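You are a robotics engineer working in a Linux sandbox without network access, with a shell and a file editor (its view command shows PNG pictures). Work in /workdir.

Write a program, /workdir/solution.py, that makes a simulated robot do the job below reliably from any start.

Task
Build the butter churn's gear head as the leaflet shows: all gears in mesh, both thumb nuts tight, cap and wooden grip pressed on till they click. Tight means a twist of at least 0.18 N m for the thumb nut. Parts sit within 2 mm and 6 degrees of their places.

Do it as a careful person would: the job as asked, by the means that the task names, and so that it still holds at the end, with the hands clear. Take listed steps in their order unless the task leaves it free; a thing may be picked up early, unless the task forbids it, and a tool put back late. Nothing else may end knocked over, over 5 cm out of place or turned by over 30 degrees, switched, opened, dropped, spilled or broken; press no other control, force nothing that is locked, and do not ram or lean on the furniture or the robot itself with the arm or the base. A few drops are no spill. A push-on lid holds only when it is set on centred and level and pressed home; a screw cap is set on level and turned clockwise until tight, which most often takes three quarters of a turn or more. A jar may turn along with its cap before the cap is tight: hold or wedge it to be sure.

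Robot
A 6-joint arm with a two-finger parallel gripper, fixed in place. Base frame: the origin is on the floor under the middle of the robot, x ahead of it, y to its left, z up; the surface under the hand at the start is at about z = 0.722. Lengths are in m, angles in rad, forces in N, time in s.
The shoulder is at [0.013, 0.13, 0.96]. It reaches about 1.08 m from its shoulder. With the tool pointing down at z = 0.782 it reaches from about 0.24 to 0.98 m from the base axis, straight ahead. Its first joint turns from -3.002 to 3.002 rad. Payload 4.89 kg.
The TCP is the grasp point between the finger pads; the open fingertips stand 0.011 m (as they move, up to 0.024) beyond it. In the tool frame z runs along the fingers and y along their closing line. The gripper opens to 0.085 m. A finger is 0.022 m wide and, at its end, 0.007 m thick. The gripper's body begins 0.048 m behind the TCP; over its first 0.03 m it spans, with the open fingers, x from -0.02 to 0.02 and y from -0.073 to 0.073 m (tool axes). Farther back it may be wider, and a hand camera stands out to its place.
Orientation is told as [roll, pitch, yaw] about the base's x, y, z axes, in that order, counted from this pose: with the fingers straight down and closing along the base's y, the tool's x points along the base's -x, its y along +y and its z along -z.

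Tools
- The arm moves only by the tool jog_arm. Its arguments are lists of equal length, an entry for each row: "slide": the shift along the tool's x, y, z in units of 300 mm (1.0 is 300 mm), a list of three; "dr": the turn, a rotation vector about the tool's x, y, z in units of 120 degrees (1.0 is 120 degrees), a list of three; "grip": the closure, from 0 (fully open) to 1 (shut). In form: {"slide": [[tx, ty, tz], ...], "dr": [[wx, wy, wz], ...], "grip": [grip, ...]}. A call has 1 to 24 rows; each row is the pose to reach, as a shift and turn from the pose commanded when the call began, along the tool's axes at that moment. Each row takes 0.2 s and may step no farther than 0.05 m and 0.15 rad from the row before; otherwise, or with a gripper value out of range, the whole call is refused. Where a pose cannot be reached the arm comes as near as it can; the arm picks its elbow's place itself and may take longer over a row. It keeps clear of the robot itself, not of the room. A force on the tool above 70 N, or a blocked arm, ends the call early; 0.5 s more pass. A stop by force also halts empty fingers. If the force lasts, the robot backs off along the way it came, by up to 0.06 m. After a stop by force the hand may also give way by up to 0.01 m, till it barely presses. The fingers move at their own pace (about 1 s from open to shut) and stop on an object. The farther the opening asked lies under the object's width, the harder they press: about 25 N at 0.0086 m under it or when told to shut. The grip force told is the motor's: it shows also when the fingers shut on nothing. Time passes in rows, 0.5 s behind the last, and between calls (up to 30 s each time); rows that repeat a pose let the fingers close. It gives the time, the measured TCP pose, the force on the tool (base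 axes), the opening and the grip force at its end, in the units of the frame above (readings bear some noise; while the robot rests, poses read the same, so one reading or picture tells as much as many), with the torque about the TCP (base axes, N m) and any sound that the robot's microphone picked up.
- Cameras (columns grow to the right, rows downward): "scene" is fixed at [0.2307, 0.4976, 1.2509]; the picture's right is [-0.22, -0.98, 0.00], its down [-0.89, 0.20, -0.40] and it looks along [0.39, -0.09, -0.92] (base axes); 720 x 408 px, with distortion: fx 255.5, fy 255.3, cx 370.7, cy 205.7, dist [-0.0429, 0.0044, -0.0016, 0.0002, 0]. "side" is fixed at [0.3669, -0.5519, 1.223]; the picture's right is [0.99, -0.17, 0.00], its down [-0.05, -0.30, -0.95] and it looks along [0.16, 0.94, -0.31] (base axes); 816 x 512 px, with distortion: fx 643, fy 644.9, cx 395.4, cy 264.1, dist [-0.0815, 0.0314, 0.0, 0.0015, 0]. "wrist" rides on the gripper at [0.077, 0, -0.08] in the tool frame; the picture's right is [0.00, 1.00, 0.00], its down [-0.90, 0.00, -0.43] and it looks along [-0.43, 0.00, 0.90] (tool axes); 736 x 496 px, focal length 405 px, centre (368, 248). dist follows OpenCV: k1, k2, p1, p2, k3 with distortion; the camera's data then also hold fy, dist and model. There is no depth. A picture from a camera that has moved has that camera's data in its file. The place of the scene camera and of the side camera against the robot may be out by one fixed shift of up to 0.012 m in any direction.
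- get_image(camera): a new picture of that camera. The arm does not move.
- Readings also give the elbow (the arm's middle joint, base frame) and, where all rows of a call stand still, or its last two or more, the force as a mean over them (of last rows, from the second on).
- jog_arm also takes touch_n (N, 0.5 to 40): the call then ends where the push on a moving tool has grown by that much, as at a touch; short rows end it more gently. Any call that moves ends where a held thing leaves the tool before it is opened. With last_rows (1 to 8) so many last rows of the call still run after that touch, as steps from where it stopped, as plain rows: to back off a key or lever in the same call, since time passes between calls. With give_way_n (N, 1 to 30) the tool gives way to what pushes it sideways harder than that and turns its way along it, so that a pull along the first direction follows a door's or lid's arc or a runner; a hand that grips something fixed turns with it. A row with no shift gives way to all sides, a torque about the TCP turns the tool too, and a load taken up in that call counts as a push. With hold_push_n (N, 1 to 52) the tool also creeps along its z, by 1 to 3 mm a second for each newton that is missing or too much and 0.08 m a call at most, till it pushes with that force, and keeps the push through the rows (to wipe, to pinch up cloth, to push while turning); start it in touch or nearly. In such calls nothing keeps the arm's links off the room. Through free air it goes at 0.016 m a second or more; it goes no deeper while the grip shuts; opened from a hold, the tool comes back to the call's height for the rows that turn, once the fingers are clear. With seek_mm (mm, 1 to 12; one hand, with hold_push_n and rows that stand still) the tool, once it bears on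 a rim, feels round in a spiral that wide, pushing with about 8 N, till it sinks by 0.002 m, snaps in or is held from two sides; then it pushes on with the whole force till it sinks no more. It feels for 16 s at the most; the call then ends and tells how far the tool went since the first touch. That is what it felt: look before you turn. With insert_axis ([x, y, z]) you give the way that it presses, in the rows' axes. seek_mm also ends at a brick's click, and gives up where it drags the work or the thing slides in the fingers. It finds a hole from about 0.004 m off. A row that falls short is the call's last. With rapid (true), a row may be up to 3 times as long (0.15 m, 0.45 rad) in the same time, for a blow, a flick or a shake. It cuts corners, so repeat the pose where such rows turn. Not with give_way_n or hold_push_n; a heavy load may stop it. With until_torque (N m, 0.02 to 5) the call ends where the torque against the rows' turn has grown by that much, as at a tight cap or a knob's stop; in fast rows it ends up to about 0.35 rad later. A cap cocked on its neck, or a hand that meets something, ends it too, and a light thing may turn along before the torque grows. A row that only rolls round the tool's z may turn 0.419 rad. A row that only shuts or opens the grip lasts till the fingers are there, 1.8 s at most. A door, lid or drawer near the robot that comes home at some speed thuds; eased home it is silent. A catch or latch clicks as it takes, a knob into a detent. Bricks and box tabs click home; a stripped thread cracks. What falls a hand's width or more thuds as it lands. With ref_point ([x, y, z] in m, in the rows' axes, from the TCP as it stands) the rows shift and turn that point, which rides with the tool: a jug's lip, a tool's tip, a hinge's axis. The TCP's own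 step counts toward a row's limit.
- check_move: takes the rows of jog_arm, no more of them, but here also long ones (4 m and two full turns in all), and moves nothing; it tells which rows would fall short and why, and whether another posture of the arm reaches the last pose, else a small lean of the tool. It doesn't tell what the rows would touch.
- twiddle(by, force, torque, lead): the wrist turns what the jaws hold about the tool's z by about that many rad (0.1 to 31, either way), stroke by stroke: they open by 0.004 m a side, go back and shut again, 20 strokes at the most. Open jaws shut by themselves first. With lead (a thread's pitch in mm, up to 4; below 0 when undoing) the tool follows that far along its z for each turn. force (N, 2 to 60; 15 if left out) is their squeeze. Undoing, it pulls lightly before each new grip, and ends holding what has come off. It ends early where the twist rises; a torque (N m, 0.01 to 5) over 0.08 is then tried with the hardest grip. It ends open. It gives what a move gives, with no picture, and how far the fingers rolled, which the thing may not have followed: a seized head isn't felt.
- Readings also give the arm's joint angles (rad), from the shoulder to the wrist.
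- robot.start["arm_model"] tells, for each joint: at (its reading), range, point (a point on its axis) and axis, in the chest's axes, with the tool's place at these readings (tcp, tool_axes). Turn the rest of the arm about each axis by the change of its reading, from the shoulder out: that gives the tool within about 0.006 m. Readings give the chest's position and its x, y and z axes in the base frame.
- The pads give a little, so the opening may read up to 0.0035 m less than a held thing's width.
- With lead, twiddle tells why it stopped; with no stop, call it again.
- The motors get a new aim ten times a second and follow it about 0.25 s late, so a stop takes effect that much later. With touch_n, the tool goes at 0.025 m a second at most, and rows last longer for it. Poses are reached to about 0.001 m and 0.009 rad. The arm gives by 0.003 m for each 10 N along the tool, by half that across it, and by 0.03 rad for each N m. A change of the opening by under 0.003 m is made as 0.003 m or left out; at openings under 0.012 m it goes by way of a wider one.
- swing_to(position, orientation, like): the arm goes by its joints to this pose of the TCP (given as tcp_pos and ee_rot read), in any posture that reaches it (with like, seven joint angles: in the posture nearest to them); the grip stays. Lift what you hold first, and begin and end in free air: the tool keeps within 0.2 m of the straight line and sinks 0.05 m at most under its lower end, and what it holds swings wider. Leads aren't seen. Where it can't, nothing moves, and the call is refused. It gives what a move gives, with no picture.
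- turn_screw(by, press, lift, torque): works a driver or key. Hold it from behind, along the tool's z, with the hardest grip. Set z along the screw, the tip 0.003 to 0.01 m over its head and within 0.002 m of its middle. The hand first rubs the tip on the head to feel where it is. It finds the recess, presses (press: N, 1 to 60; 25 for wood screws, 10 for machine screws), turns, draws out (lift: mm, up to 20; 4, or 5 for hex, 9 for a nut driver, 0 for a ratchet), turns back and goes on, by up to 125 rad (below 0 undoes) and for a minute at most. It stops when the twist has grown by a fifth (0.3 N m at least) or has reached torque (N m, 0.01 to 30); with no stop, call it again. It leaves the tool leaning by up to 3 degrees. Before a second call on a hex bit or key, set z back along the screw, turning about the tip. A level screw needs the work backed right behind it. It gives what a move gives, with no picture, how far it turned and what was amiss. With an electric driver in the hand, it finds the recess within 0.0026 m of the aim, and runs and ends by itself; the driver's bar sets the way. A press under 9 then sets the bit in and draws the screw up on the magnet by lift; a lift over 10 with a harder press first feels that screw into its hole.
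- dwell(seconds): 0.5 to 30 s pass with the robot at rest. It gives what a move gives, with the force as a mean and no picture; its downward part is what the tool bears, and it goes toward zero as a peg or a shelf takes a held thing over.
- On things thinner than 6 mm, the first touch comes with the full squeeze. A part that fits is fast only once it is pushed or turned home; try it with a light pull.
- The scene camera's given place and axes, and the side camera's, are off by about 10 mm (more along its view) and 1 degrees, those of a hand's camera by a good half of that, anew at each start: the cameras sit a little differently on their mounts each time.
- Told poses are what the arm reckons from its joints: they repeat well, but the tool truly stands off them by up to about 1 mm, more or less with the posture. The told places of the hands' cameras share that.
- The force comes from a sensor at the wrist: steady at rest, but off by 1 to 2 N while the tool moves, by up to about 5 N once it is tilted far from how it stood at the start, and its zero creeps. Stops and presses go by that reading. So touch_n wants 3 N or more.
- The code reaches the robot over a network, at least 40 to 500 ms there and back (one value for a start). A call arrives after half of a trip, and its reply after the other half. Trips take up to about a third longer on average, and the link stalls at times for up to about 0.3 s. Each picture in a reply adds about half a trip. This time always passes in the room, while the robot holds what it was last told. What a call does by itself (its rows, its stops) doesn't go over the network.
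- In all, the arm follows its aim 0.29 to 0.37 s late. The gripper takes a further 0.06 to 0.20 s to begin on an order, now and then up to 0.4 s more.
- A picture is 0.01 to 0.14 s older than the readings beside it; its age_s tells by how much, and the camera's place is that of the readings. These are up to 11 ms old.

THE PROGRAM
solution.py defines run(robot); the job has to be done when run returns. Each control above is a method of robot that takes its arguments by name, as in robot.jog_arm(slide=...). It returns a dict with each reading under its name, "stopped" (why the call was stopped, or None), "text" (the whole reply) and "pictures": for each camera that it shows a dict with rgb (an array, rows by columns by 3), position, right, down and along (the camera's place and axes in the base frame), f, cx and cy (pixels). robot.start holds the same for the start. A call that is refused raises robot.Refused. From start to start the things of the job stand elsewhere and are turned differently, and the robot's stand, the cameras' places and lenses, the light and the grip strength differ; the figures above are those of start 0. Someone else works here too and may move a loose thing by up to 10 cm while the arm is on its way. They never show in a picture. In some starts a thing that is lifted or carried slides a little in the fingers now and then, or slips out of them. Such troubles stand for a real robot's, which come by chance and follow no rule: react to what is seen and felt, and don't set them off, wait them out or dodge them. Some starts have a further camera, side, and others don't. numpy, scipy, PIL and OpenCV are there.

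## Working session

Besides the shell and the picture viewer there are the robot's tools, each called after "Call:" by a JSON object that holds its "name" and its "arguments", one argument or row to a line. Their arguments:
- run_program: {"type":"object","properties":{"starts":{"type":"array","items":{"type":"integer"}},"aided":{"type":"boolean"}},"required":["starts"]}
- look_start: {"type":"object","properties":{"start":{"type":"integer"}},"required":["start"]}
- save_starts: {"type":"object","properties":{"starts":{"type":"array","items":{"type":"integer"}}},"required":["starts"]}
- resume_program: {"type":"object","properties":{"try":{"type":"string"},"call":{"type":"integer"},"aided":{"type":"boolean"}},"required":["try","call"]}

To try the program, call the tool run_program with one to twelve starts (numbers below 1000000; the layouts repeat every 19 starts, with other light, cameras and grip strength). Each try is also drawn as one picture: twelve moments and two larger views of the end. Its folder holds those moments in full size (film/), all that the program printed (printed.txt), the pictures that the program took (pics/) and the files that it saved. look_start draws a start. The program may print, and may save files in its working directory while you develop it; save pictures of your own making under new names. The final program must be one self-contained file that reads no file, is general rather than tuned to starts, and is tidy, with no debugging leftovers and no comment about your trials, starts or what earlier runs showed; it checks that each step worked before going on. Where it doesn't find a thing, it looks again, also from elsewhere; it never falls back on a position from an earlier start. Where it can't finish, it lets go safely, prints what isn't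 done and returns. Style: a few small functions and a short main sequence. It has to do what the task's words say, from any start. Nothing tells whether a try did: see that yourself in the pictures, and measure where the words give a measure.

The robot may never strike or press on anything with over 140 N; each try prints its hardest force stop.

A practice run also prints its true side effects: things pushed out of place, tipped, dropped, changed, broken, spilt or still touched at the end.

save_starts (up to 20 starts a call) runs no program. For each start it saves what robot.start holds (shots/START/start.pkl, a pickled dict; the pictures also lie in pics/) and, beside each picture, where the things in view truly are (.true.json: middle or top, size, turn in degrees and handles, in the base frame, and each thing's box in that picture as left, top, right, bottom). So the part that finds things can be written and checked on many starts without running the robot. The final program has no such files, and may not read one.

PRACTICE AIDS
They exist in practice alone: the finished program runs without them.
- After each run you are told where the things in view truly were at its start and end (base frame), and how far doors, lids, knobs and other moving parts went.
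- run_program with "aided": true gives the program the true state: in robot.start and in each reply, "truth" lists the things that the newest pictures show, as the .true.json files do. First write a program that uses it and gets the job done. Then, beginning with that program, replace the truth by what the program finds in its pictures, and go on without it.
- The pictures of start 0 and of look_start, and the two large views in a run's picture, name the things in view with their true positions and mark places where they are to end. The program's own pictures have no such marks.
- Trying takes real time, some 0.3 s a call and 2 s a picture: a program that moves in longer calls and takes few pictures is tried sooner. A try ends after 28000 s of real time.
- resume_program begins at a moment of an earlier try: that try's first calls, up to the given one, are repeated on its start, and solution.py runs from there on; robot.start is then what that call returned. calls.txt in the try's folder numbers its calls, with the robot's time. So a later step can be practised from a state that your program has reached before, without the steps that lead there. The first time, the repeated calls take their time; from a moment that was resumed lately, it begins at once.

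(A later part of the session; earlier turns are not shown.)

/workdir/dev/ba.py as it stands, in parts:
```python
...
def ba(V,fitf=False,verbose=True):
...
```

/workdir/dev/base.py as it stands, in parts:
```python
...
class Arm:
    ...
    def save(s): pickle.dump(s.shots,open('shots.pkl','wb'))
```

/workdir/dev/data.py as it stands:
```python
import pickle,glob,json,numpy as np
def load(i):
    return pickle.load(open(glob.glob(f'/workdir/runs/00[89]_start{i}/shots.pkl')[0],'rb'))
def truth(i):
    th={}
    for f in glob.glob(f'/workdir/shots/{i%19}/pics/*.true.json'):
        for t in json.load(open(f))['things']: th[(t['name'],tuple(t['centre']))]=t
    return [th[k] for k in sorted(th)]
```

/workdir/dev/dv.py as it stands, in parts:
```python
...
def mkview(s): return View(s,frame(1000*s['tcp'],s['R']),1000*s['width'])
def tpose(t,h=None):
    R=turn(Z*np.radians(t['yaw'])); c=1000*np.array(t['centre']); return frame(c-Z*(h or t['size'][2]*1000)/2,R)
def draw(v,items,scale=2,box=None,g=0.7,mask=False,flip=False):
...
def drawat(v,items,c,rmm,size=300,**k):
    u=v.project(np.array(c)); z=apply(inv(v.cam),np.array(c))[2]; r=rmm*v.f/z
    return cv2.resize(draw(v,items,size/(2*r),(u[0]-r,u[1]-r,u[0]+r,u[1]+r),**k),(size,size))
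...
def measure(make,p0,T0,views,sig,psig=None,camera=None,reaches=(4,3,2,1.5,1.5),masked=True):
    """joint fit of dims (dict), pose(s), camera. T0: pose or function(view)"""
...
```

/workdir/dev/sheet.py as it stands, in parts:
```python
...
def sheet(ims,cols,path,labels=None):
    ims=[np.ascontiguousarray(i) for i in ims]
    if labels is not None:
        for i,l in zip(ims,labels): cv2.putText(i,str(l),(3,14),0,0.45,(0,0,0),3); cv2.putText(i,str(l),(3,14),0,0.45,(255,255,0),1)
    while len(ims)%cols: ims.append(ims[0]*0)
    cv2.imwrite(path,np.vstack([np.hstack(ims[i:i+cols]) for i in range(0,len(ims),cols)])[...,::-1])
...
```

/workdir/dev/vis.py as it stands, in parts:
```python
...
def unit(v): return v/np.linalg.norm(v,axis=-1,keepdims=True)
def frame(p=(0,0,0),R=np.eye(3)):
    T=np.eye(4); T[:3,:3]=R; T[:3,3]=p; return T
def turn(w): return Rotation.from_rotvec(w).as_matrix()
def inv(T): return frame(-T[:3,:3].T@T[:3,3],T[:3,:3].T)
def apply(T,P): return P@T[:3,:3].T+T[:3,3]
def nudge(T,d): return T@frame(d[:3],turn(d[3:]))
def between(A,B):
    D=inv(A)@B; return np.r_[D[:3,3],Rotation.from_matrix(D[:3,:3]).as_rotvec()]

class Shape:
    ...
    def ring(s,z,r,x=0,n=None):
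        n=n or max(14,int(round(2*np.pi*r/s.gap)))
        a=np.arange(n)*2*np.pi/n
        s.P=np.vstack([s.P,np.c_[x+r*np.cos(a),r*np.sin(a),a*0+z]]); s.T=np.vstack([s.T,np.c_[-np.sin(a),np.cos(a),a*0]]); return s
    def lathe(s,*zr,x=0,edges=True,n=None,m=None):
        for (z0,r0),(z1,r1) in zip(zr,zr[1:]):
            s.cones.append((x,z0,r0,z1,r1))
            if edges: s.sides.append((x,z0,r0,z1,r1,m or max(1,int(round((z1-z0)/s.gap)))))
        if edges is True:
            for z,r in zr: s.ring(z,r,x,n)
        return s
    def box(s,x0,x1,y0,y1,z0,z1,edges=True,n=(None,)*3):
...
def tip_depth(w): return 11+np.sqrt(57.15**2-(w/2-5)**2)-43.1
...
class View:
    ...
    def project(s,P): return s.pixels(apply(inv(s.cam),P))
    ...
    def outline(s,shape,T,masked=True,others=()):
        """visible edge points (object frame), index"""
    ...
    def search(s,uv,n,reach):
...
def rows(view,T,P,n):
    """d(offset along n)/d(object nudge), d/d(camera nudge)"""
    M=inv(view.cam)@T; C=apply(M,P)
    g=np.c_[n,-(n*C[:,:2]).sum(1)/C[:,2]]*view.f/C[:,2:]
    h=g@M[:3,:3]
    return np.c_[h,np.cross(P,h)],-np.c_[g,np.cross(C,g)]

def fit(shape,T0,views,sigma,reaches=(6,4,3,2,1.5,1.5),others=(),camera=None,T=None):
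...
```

View /workdir/pics/t.png

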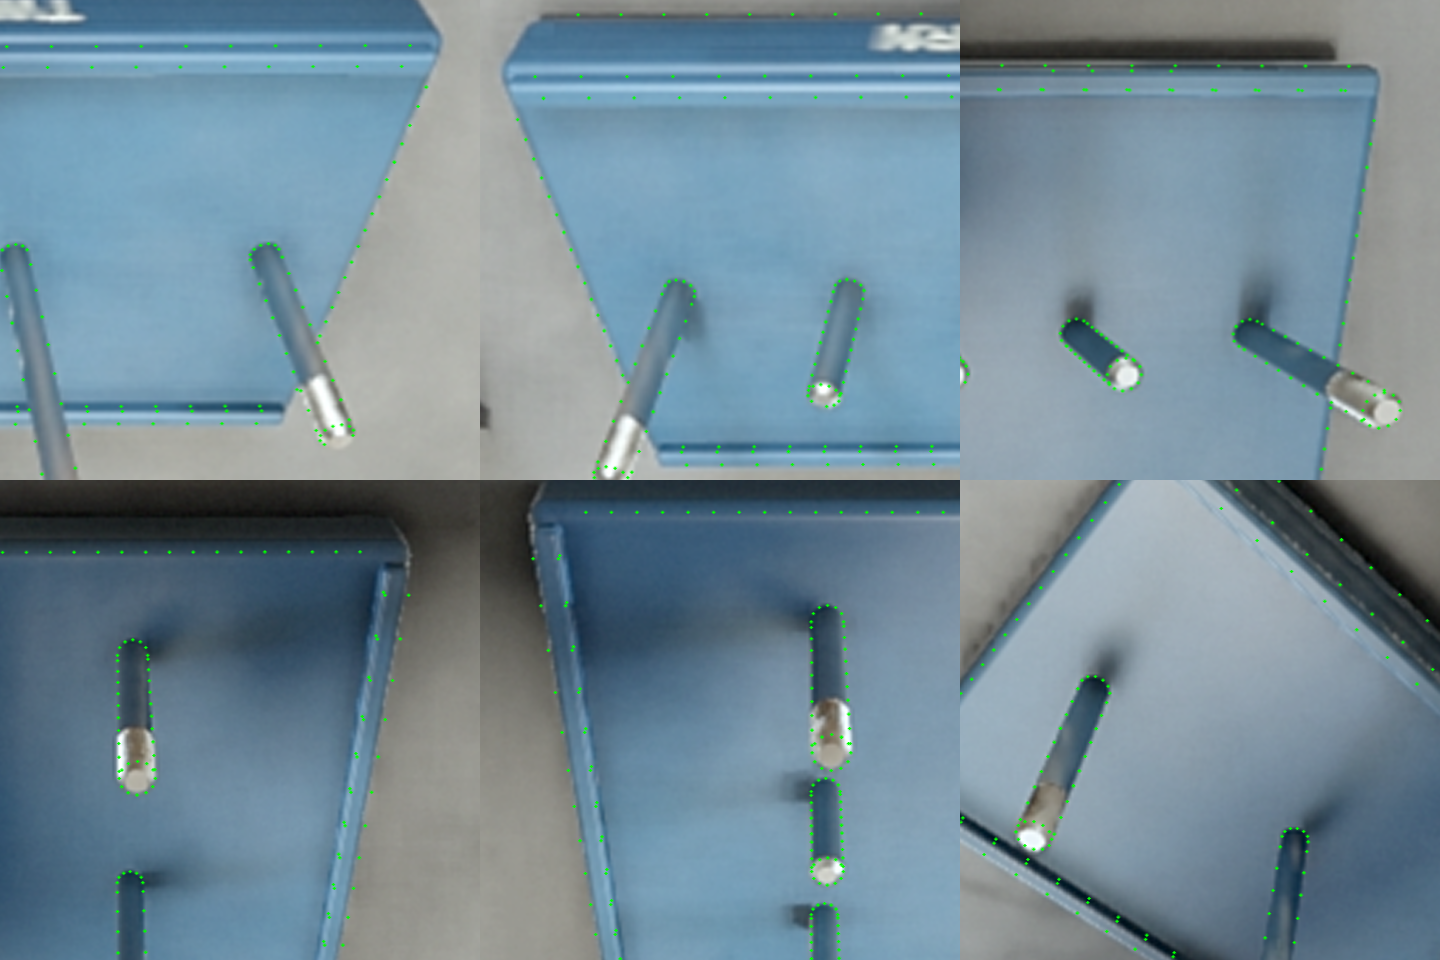

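```bash
cd /workdir && cat > /tmp/v.py <<'E'
from ba import *
S=pickle.load(open(f'runs/006_start13/shots.pkl','rb'))
V=[mkview(s) for s in S]
x,P=ba(V[:44:2]+V[44:58:2])
View.fix=nudge(np.eye(4),x[:6]); np.save('dev/fix006.npy',View.fix)
print(inv(V[0].tool)@V[0].cam)
for t in truth(13): print(t['name'],t['centre'],t['yaw'],t['tilt'])
E
time ./py /tmp/v.py
cat > /tmp/v2.py <<'E'
from dv import *
View.fix=np.load('dev/fix006.npy')
S=pickle.load(open(f'runs/006_start13/shots.pkl','rb'))
V=[mkview(s) for s in S]
TR=truth(13)
def get(name):
    v=[V[i] for i,s in enumerate(S) if s['name']==name]
    t=min([t for t in TR if t['name']==name],key=lambda t:np.linalg.norm(v[1].project(1000*np.array(t['centre']))-[368,248]))
    return v,tpose(t)
ims=[]
def do(name,make,p,rmm,zc,sig=[2,2,.3,.003,.003,.001],T=None,**k):
    v,T0=get(name); T0=T0 if T is None else T@T0
    T=T0
    for it in range(2): p,T=measure(make,p,T,v,sig,reaches=(5,3,2,1.5) if it==0 else (2,1.5,1),**k)
    print(name,p,between(T0,T).round(2))
    ims.extend(drawat(a,[(make(**p),T)],apply(T,np.array([0,0,zc])),rmm,300,flip=True) for a in v)
def tube(r,h,b): return Shape().lathe((0,r),(h,r),n=30,m=5).ring(h,b,n=16)
do('wide bush',tube,dict(r=11,h=11,b=3.6),16,5)
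do('collar',tube,dict(r=8,h=14,b=3.6),14,7)
do('pillar',tube,dict(r=9,h=32,b=3.6),22,16)
do('pinion',lambda r,h,h0,b,rr:Shape().lathe((h0,r),(h,r),n=30,m=4).ring(h,b,n=16).lathe((0,rr),(h0,rr),edges=False),dict(r=9,h=17,h0=9,b=3.6,rr=12),22,8)
do('double gear',lambda r,h,h0,b,rr:Shape().lathe((h0,r),(h,r),n=30,m=4).ring(h,b,n=16).lathe((0,rr),(h0,rr),edges=False),dict(r=9,h=31,h0=23,b=3.6,rr=12),34,14)
sheet(ims,4,'pics/t.png')
E
time ./py /tmp/v2.py
```

```text
n 1639 1150 med 0.25 x [-2.17 -3.13 -7.86] [ 0.21 -0.11  0.23] 0.0
[[-4.27419352e-03 -9.04748352e-01 -4.25925054e-01  8.31871603e+01]
 [ 9.99990600e-01 -3.55695055e-03 -2.47932865e-03 -3.37487921e+00]
 [ 7.28174154e-04 -4.25931647e-01  9.04755051e-01 -8.58251957e+01]
 [ 0.00000000e+00  0.00000000e+00  0.00000000e+00  1.00000000e+00]]
axle cap [0.255, 0.649, 0.739] -84.0 0
bridge [0.791, 0.31, 0.746] -44.0 0
collar [0.644, 0.179, 0.738] -113.0 0
collar [0.809, 0.183, 0.738] 112.0 0
crank [0.355, 0.724, 0.749] 73.0 0
double gear [0.476, 0.566, 0.746] 33.0 0
drive gear [0.187, 0.737, 0.76] 102.0 0
gear case [0.609, 0.393, 0.781] -135.0 0
pillar [0.476, 0.478, 0.747] 22.0 0
pillar [0.504, 0.422, 0.747] -106.0 0
pinion [0.784, 0.136, 0.739] -20.0 0
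pinion [0.811, 0.399, 0.739] 159.0 0
thumb nut [0.716, 0.091, 0.732] -132.0 42
thumb nut [0.865, 0.343, 0.738] 158.0 0
wide bush [0.312, 0.527, 0.737] 85.0 0
wooden grip [0.415, 0.485, 0.744] 138.0 86
median resid [0.55 0.84 0.84 1.35]
median resid [0.48 0.89 0.77 1.14]
wide bush {'r': 9.56, 'h': 11.75, 'b': 4.28} [-0.82  0.87  0.34  0.    0.    0.  ]
median resid [0.64 0.85 0.75 0.84]
median resid [0.57 0.95 0.98 0.87]
collar {'r': 8.32, 'h': 13.18, 'b': 2.76} [ 1.42 -0.66 -0.44 -0.    0.   -0.  ]
median resid [0.53 0.9  0.53 0.71]
median resid [0.56 0.86 0.56 0.68]
pillar {'r': 9.37, 'h': 31.98, 'b': 3.66} [-0.12  0.81 -0.04 -0.   -0.    0.  ]
median resid [0.97 0.61 0.78 0.65]
median resid [0.96 0.61 0.84 0.61]
pinion {'r': 9.4, 'h': 16.28, 'h0': 10.62, 'b': 3.2, 'rr': 12.0} [ 0.06 -0.    0.02  0.   -0.   -0.  ]
median resid [0.9  1.07 0.97 0.93]
median resid [0.74 1.12 0.9  0.68]
double gear {'r': 9.73, 'h': 31.2, 'h0': 23.22, 'b': 4.22, 'rr': 12.0} [0.61 1.18 0.01 0.   0.   0.  ]
real	0m9.883s
user	0m9.840s
sys	0m0.489s

real	0m5.339s
user	0m5.063s
sys	0m0.186s
```

View /workdir/pics/t.png

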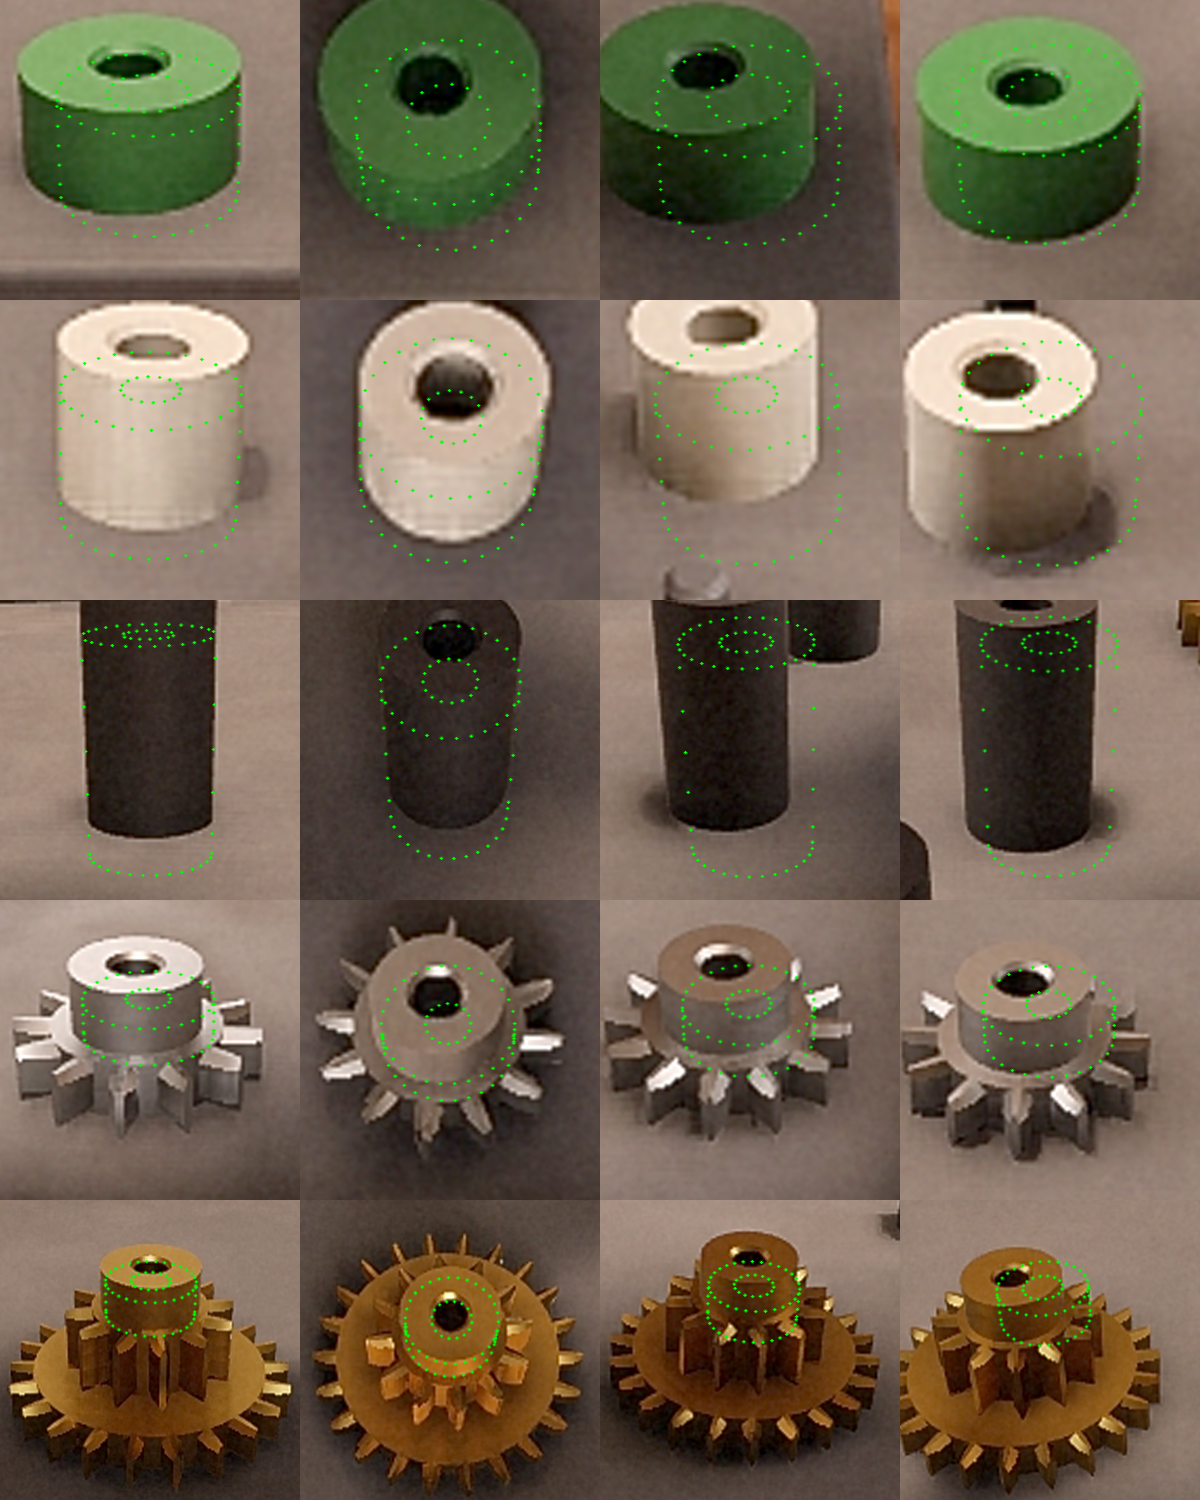

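```bash
cd /workdir && cat >> dev/dv.py <<'E'
def multifit(items,sigma,camera,reaches):
    """items: [shape,T0,views]; shared camera"""
    Ts=[it[1] for it in items]; n=len(items); W=1/np.r_[np.tile(sigma,n),camera]**2
    for reach in reaches:
        J,e,w=[],[],[]
        for k,(sh,_,views) in enumerate(items):
            for v in views:
                _,P,uv,nn=v.outline(sh,Ts[k])
                if len(P):
                    d,st=v.search(uv,nn,reach); a,b=rows(v,Ts[k],P,nn); A=np.zeros((len(P),6*n+6)); A[:,6*k:6*k+6]=a; A[:,-6:]=b; J.append(A); e.append(d); w.append(st**2)
        J,e,w=np.vstack(J),np.concatenate(e),np.concatenate(w)
        x0=np.concatenate([between(it[1],T) for it,T in zip(items,Ts)]+[between(np.eye(4),View.fix)]); x=np.zeros(6*n+6)
        for _ in range(4):
            k=w/(1+((e-J@x)/(.3*reach))**2)**2
            x=np.linalg.solve(J.T@(J*k[:,None])+np.diag(W),J.T@(k*e)-W*x0)
        Ts=[nudge(T,x[6*k:6*k+6]) for k,T in enumerate(Ts)]; View.fix=nudge(View.fix,x[-6:])
    print('resid',np.median(abs(e-J@x)).round(2),'fix',between(np.eye(4),View.fix)[:3].round(2),np.degrees(between(np.eye(4),View.fix)[3:]).round(2))
    return Ts
E
cat > /tmp/v2.py <<'E'
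from dv import *
View.fix=np.load('dev/fix006.npy')
S=pickle.load(open(f'runs/006_start13/shots.pkl','rb'))
V=[mkview(s) for s in S]
TR=truth(13)
def get(name):
    v=[V[i] for i,s in enumerate(S) if s['name']==name]
    t=min([t for t in TR if t['name']==name],key=lambda t:np.linalg.norm(v[1].project(1000*np.array(t['centre']))-[368,248]))
    return v,tpose(t)
def tube(r,h,b): return Shape().lathe((0,r),(h,r),n=30,m=5).ring(h,b,n=16)
items=[[tube(r,h,3.4),get(n)[1],get(n)[0]] for n,r,h in [('wide bush',11,11),('collar',8,14),('pillar',9,32)]]
Ts=multifit(items,[1,1,.2,.001,.001,.001],[5,5,5,.01,.01,.01],[20,16,12,10,8,6,4,3,2,1.5,1.5])
print([between(it[1],T)[:3].round(2) for it,T in zip(items,Ts)]); print(inv(V[0].tool)@V[0].cam)
np.save('dev/fix006b.npy',View.fix)
sheet([drawat(v,[(it[0],T)],T[:3,3]+Z*9,20,250,flip=True) for it,T in zip(items,Ts) for v in it[2]],4,'pics/t.png')
E
time ./py /tmp/v2.py
```

```text
resid 0.3 fix [-5.55 -6.37  2.73] [ 0.15 -0.02  0.09]
[array([-0.74, -1.13, -0.15]), array([-1.79, -0.11,  0.02]), array([ 0.9 , -1.73,  0.13])]
[[-1.42741240e-03 -9.04246576e-01 -4.27008304e-01  8.15713957e+01]
 [ 9.99998889e-01 -1.10731981e-03 -9.97921263e-04 -6.76065539e+00]
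 [ 4.29532131e-04 -4.27009255e-01  9.04247152e-01 -7.48689436e+01]
 [ 0.00000000e+00  0.00000000e+00  0.00000000e+00  1.00000000e+00]]
real	0m0.995s
user	0m0.746s
sys	0m0.245s
```

View /workdir/pics/t.png

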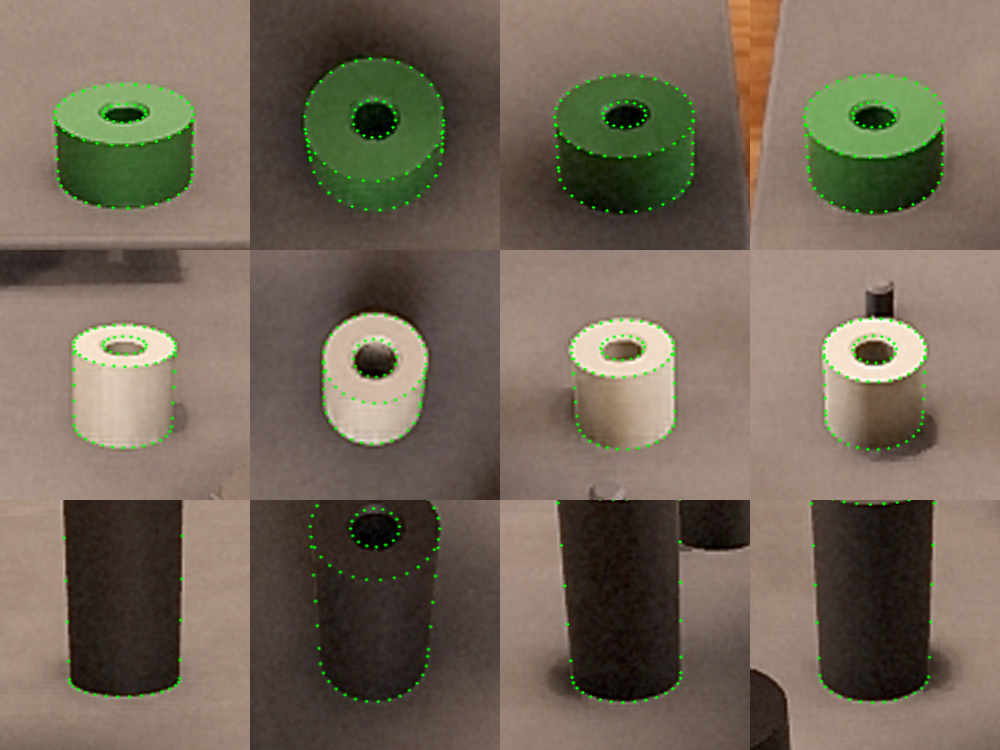

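```bash
cd /workdir && cat > /tmp/v2.py <<'E'
from dv import *
View.fix=np.load('dev/fix006b.npy')
S=pickle.load(open(f'runs/006_start13/shots.pkl','rb'))
V=[mkview(s) for s in S]
TR=truth(13)
def get(name):
    v=[V[i] for i,s in enumerate(S) if s['name']==name]
    t=min([t for t in TR if t['name']==name],key=lambda t:np.linalg.norm(v[1].project(1000*np.array(t['centre']))-[368,248]))
    return v,tpose(t)
ims=[]
def do(name,make,p,rmm,c,sig=[2,2,.3,.003,.003,.001],T=None,use=None,**k):
    v,T0=get(name); T0=T0 if T is None else T(T0)
    if use: v=[v[i] for i in use]
    T,_=fit(make(**p),T0,v,sig,reaches=(8,6,4,3))
    for it in range(2): p,T=measure(make,p,T,v,sig,reaches=(4,3,2,1.5) if it==0 else (2,1.5,1),**k)
    print(name,p,between(T0,T).round(2),T[:3,3].round(1),T[:3,2].round(3))
    ims.extend(drawat(a,[(make(**p),T)],apply(T,np.array(c)),rmm,300,flip=True) for a in (v*4)[:4])
if __name__=='__main__':
  do('pinion',lambda r,h,h0,b,rr:Shape().lathe((h0,r),(h,r),n=30,m=4).ring(h,b,n=16).lathe((0,rr),(h0,rr),edges=False).ring(h0,rr,n=30),dict(r=9,h=17,h0=8,b=3.6,rr=11.5),22,[0,0,8])
  do('double gear',lambda r,h,h0,b,rr,h1,r1:Shape().lathe((h0,r),(h,r),n=30,m=4).ring(h,b,n=16).lathe((0,14),(h0,14),edges=False).ring(h1,r1,n=60),dict(r=9,h=31,h0=22,b=3.6,rr=12,h1=8,r1=24),34,[0,0,14])
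  do('drive gear',lambda r,h,h0,h1,r1,a,b:Shape().lathe((h1,r),(h0,r),n=30,m=10).box(-a,a,-a,a,h0,h,n=(6,6,6)).box(-b,b,-b,b,h-1,h,n=(3,3,1)).ring(h1,r1,n=60),dict(r=11,h=57,h0=45,h1=8,r1=31.5,a=7,b=3.3),45,[0,0,26],sig=[2,2,.3,.003,.003,.02])
  do('axle cap',lambda r,h,h2,r2:Shape().lathe((0,r),(h,r),n=30,m=6).lathe((h,r),(h2,r2),edges='side',m=3),dict(r=11,h=13,h2=17,r2=4),16,[0,0,8],use=[0,1,3])
  do('thumb nut',lambda r,h,h0,r0,b:Shape().lathe((h0,r),(h,r),n=30,m=4).lathe((0,r0),(h0,r0),n=20,m=3).ring(h,b,n=16),dict(r=13.2,h=14,h0=5,r0=7,b=3.4),20,[0,0,8],sig=[2,2,2,.1,.1,.001],T=lambda T:frame(T[:3,3]+Z*7,turn(np.radians(42)*unit(np.array([1,-1,0]))))@frame(-Z*7))
  sheet(ims,4,'pics/t.png')
E
time ./py /tmp/v2.py | grep -v median
```

```text
pinion {'r': 9.0, 'h': 17.09, 'h0': 8.11, 'b': 3.94, 'rr': 11.92} [-1.49  0.65  0.41 -0.    0.    0.  ] [812.2 397.9 730.9] [-0.002 -0.004  1.   ]
double gear {'r': 9.98, 'h': 31.6, 'h0': 22.63, 'b': 4.0, 'rr': 12.0, 'h1': 8.62, 'r1': 24.53} [-0.22 -1.68 -0.01  0.   -0.    0.  ] [476.7 564.5 730.5] [-0.001 -0.003  1.   ]
drive gear {'r': 11.34, 'h': 57.12, 'h0': 44.29, 'h1': 7.98, 'r1': 32.06, 'a': 7.19, 'b': 3.76} [-1.07 -1.55 -0.35 -0.   -0.   -0.04] [188.7 736.3 731.1] [-0.002 -0.001  1.   ]
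axle cap {'r': 11.03, 'h': 12.92, 'h2': 17.99, 'r2': 4.8} [ 1.22  0.95  0.64  0.   -0.    0.  ] [256.1 647.9 731.1] [-0.001  0.001  1.   ]
thumb nut {'r': 13.63, 'h': 14.29, 'h0': 5.21, 'r0': 6.66, 'b': 4.1} [ 1.08 -0.96  0.48  0.01  0.    0.  ] [720.1  93.1 727.2] [-0.471 -0.481  0.739]
real	0m6.505s
user	0m6.287s
sys	0m0.215s
```

View /workdir/pics/t.png

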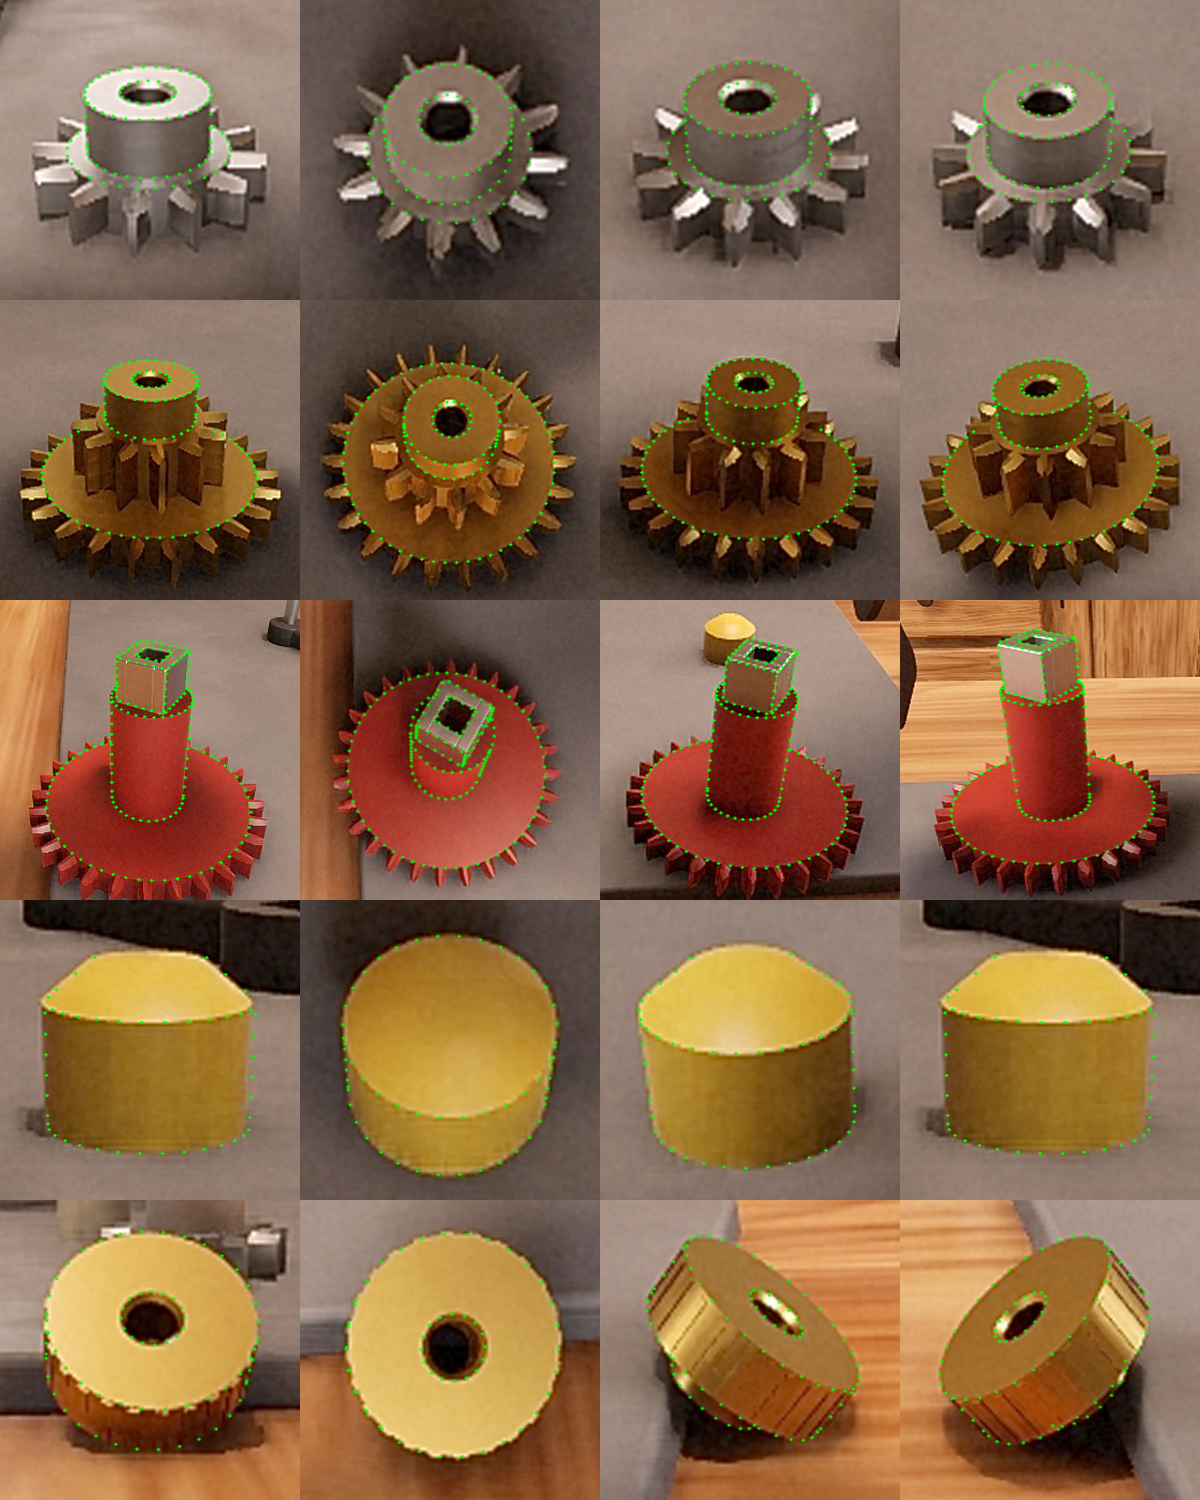

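```bash
cd /workdir && cat > /tmp/v3.py <<'E'
import sys; sys.path.insert(0,'/tmp')
from v2 import *
v,T=get('crank')
def rect(v,T,o,a,b,W,H,k=5):
    u,w=np.meshgrid(np.arange(int(W*k))/k,np.arange(int(H*k))/k)
    uv=v.project(apply(T,np.array(o)+u[...,None]*a+w[...,None]*b)).astype(np.float32)
    im=gam(cv2.remap(v.rgb,uv[...,0],uv[...,1],cv2.INTER_CUBIC),.5)
    for i in range(0,int(H),10): im[i*k,::4]=(255,0,0)
    for i in range(0,int(W),10): im[::4,i*k]=(255,0,0)
    return im
I=[rect(v[1],T,(-70,30,10),X,-Y,140,60),rect(v[2],T,(-70,0,50),X,-Z,140,60)]
v,T=get('wooden grip'); T=frame([415,485,744],turn(Z*np.radians(138)))
I+=[rect(v[1],T,(-70,30,0),X,-Y,140,60),rect(v[0],T,(-70,0,30),X,-Z,140,60)]
v,T=get('bridge')
B=rect(v[1],T,(-140,30,6),X,-Y,280,60)
I+=[B[:,:700],B[:,700:]]
B=rect(v[0],T,(-140,-19,30),X,-Z,280,60)
I+=[B[:,:700],B[:,700:]]
sheet(I,2,'pics/t.png')
E
time ./py /tmp/v3.py | grep -v median
```

```text
real	0m1.180s
user	0m0.924s
sys	0m0.251s
```

View /workdir/pics/t.png

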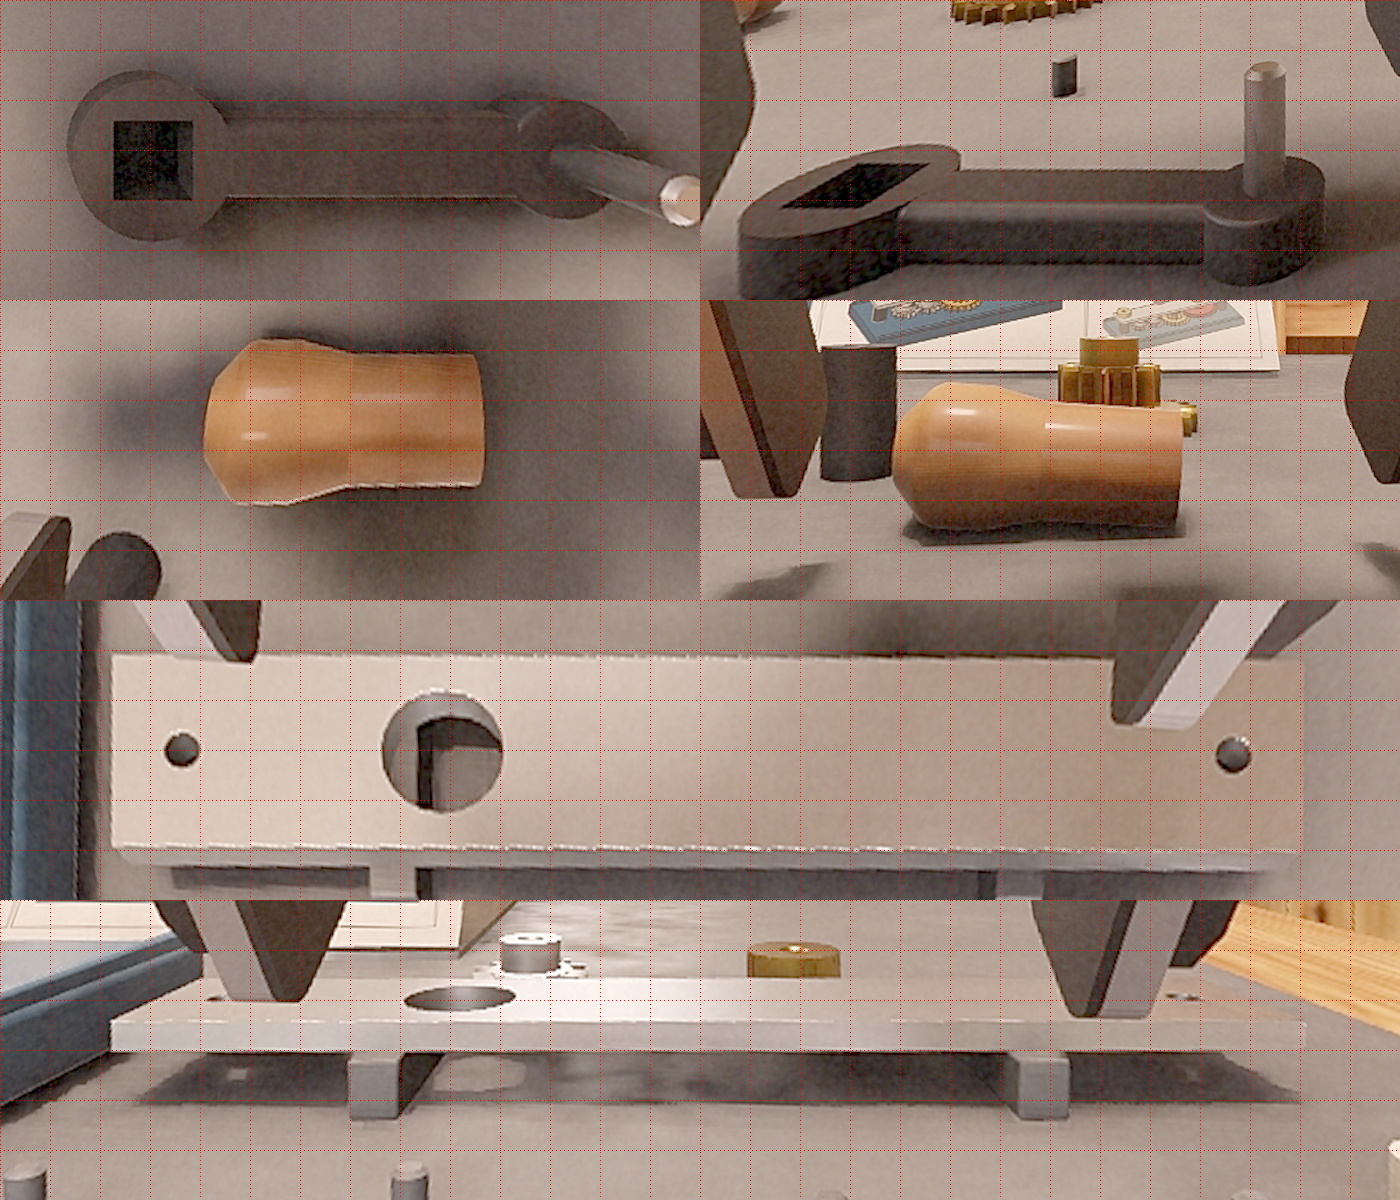

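```bash
cd /workdir && cat > /tmp/v3.py <<'E'
import sys; sys.path.insert(0,'/tmp')
from v2 import *
def crank(R,h,a,w,h2,L,r2,h3,r3,h4):
    return Shape().lathe((0,R),(h,R),n=40,m=4).box(-a,a,-a,a,h-.5,h,n=(6,6,1)).box(12,L-8,-w,w,0,h2,n=(20,1,1)).lathe((0,r2),(h3,r2),x=L,n=30,m=4).lathe((h3,r3),(h4-1,r3),x=L,n=14,m=8).lathe((h4-1,r3),(h4,r3-1),x=L,n=14,m=1)
do('crank',crank,dict(R=16,h=12,a=7.6,w=8,h2=11,L=82,r2=12,h3=12,r3=4,h4=36),65,[39,0,12],sig=[2,2,.3,.003,.003,.02],T=lambda T:T@frame([-39,0,0]))
def grip(r0,z1,r1,z2,r2,z3,r3,h,r4):
    return Shape().lathe((0,r0),(z1,r1),(z2,r2),(z3,r3),(h,r4),edges='side',m=5).ring(0,r0,n=30).ring(h,r4,n=20)
do('wooden grip',grip,dict(r0=11,z1=24,r1=11.5,z2=35,r2=13.5,z3=44,r3=13.3,h=52,r4=7),36,[0,0,26],sig=[2,2,2,.05,.05,.001],T=lambda T:frame([415,485,744],turn(Z*np.radians(138))@turn(Y*np.radians(-86)))@frame(-26*Z))
def bridge(L,W,h,x1,x2,x6,r,R): return Shape().box(-L,L,-W,W,0,h,n=(50,10,2)).ring(h,r,x1,14).ring(h,r,x6,14).ring(h,R,x2,30)
do('bridge',bridge,dict(L=119,W=19,h=6,x1=-104.8,x2=-52.8,x6=104.8,r=3.5,R=12),130,[0,0,3],sig=[2,2,.5,.003,.003,.02])
sheet(ims,4,'pics/t.png')
# fingers
def pads(w,dx,dy,de,L,t,hx,dw):
    e=tip_depth(w)+de; h=w/2+dw
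    return Shape().box(dx-hx,dx+hx,dy+h,dy+h+t,e-L,e,n=(6,4,14)).box(dx-hx,dx+hx,dy-h-t,dy-h,e-L,e,n=(6,4,14))
ims=[]
for v in V[57:]:
    v.mask[:]=False
    ims.append(draw(v,[(pads(v.width,0,0,0,37,7,11,0),v.tool)],2,(130,300,630,496),g=.5))
sheet(ims[::2]+ims[-1:],2,'pics/u.png')
E
time ./py /tmp/v3.py | grep -v median
```

```text
crank {'R': 16.0, 'h': 12.0, 'a': 7.86, 'w': 8.53, 'h2': 10.44, 'L': 82.17, 'r2': 11.67, 'h3': 11.56, 'r3': 4.03, 'h4': 35.64} [-0.85 -1.51  0.03 -0.   -0.   -0.  ] [344.8 685.5 731. ] [-0.003 -0.001  1.   ]
wooden grip {'r0': 10.73, 'z1': 23.77, 'r1': 11.72, 'z2': 34.98, 'r2': 13.81, 'z3': 44.82, 'r3': 12.89, 'h': 52.69, 'r4': 7.14} [-0.04 -1.49  0.61 -0.05  0.02  0.  ] [397.2 503.1 742.2] [ 0.707 -0.701  0.095]
bridge {'L': 119.01, 'W': 19.03, 'h': 5.91, 'x1': -105.14, 'x2': -53.1, 'x6': 105.03, 'r': 3.54, 'R': 12.15} [ 1.5  -0.56  0.17  0.   -0.   -0.01] [791.7 308.6 743.2] [-0.003 -0.003  1.   ]
real	0m8.402s
user	0m8.089s
sys	0m0.265s
```

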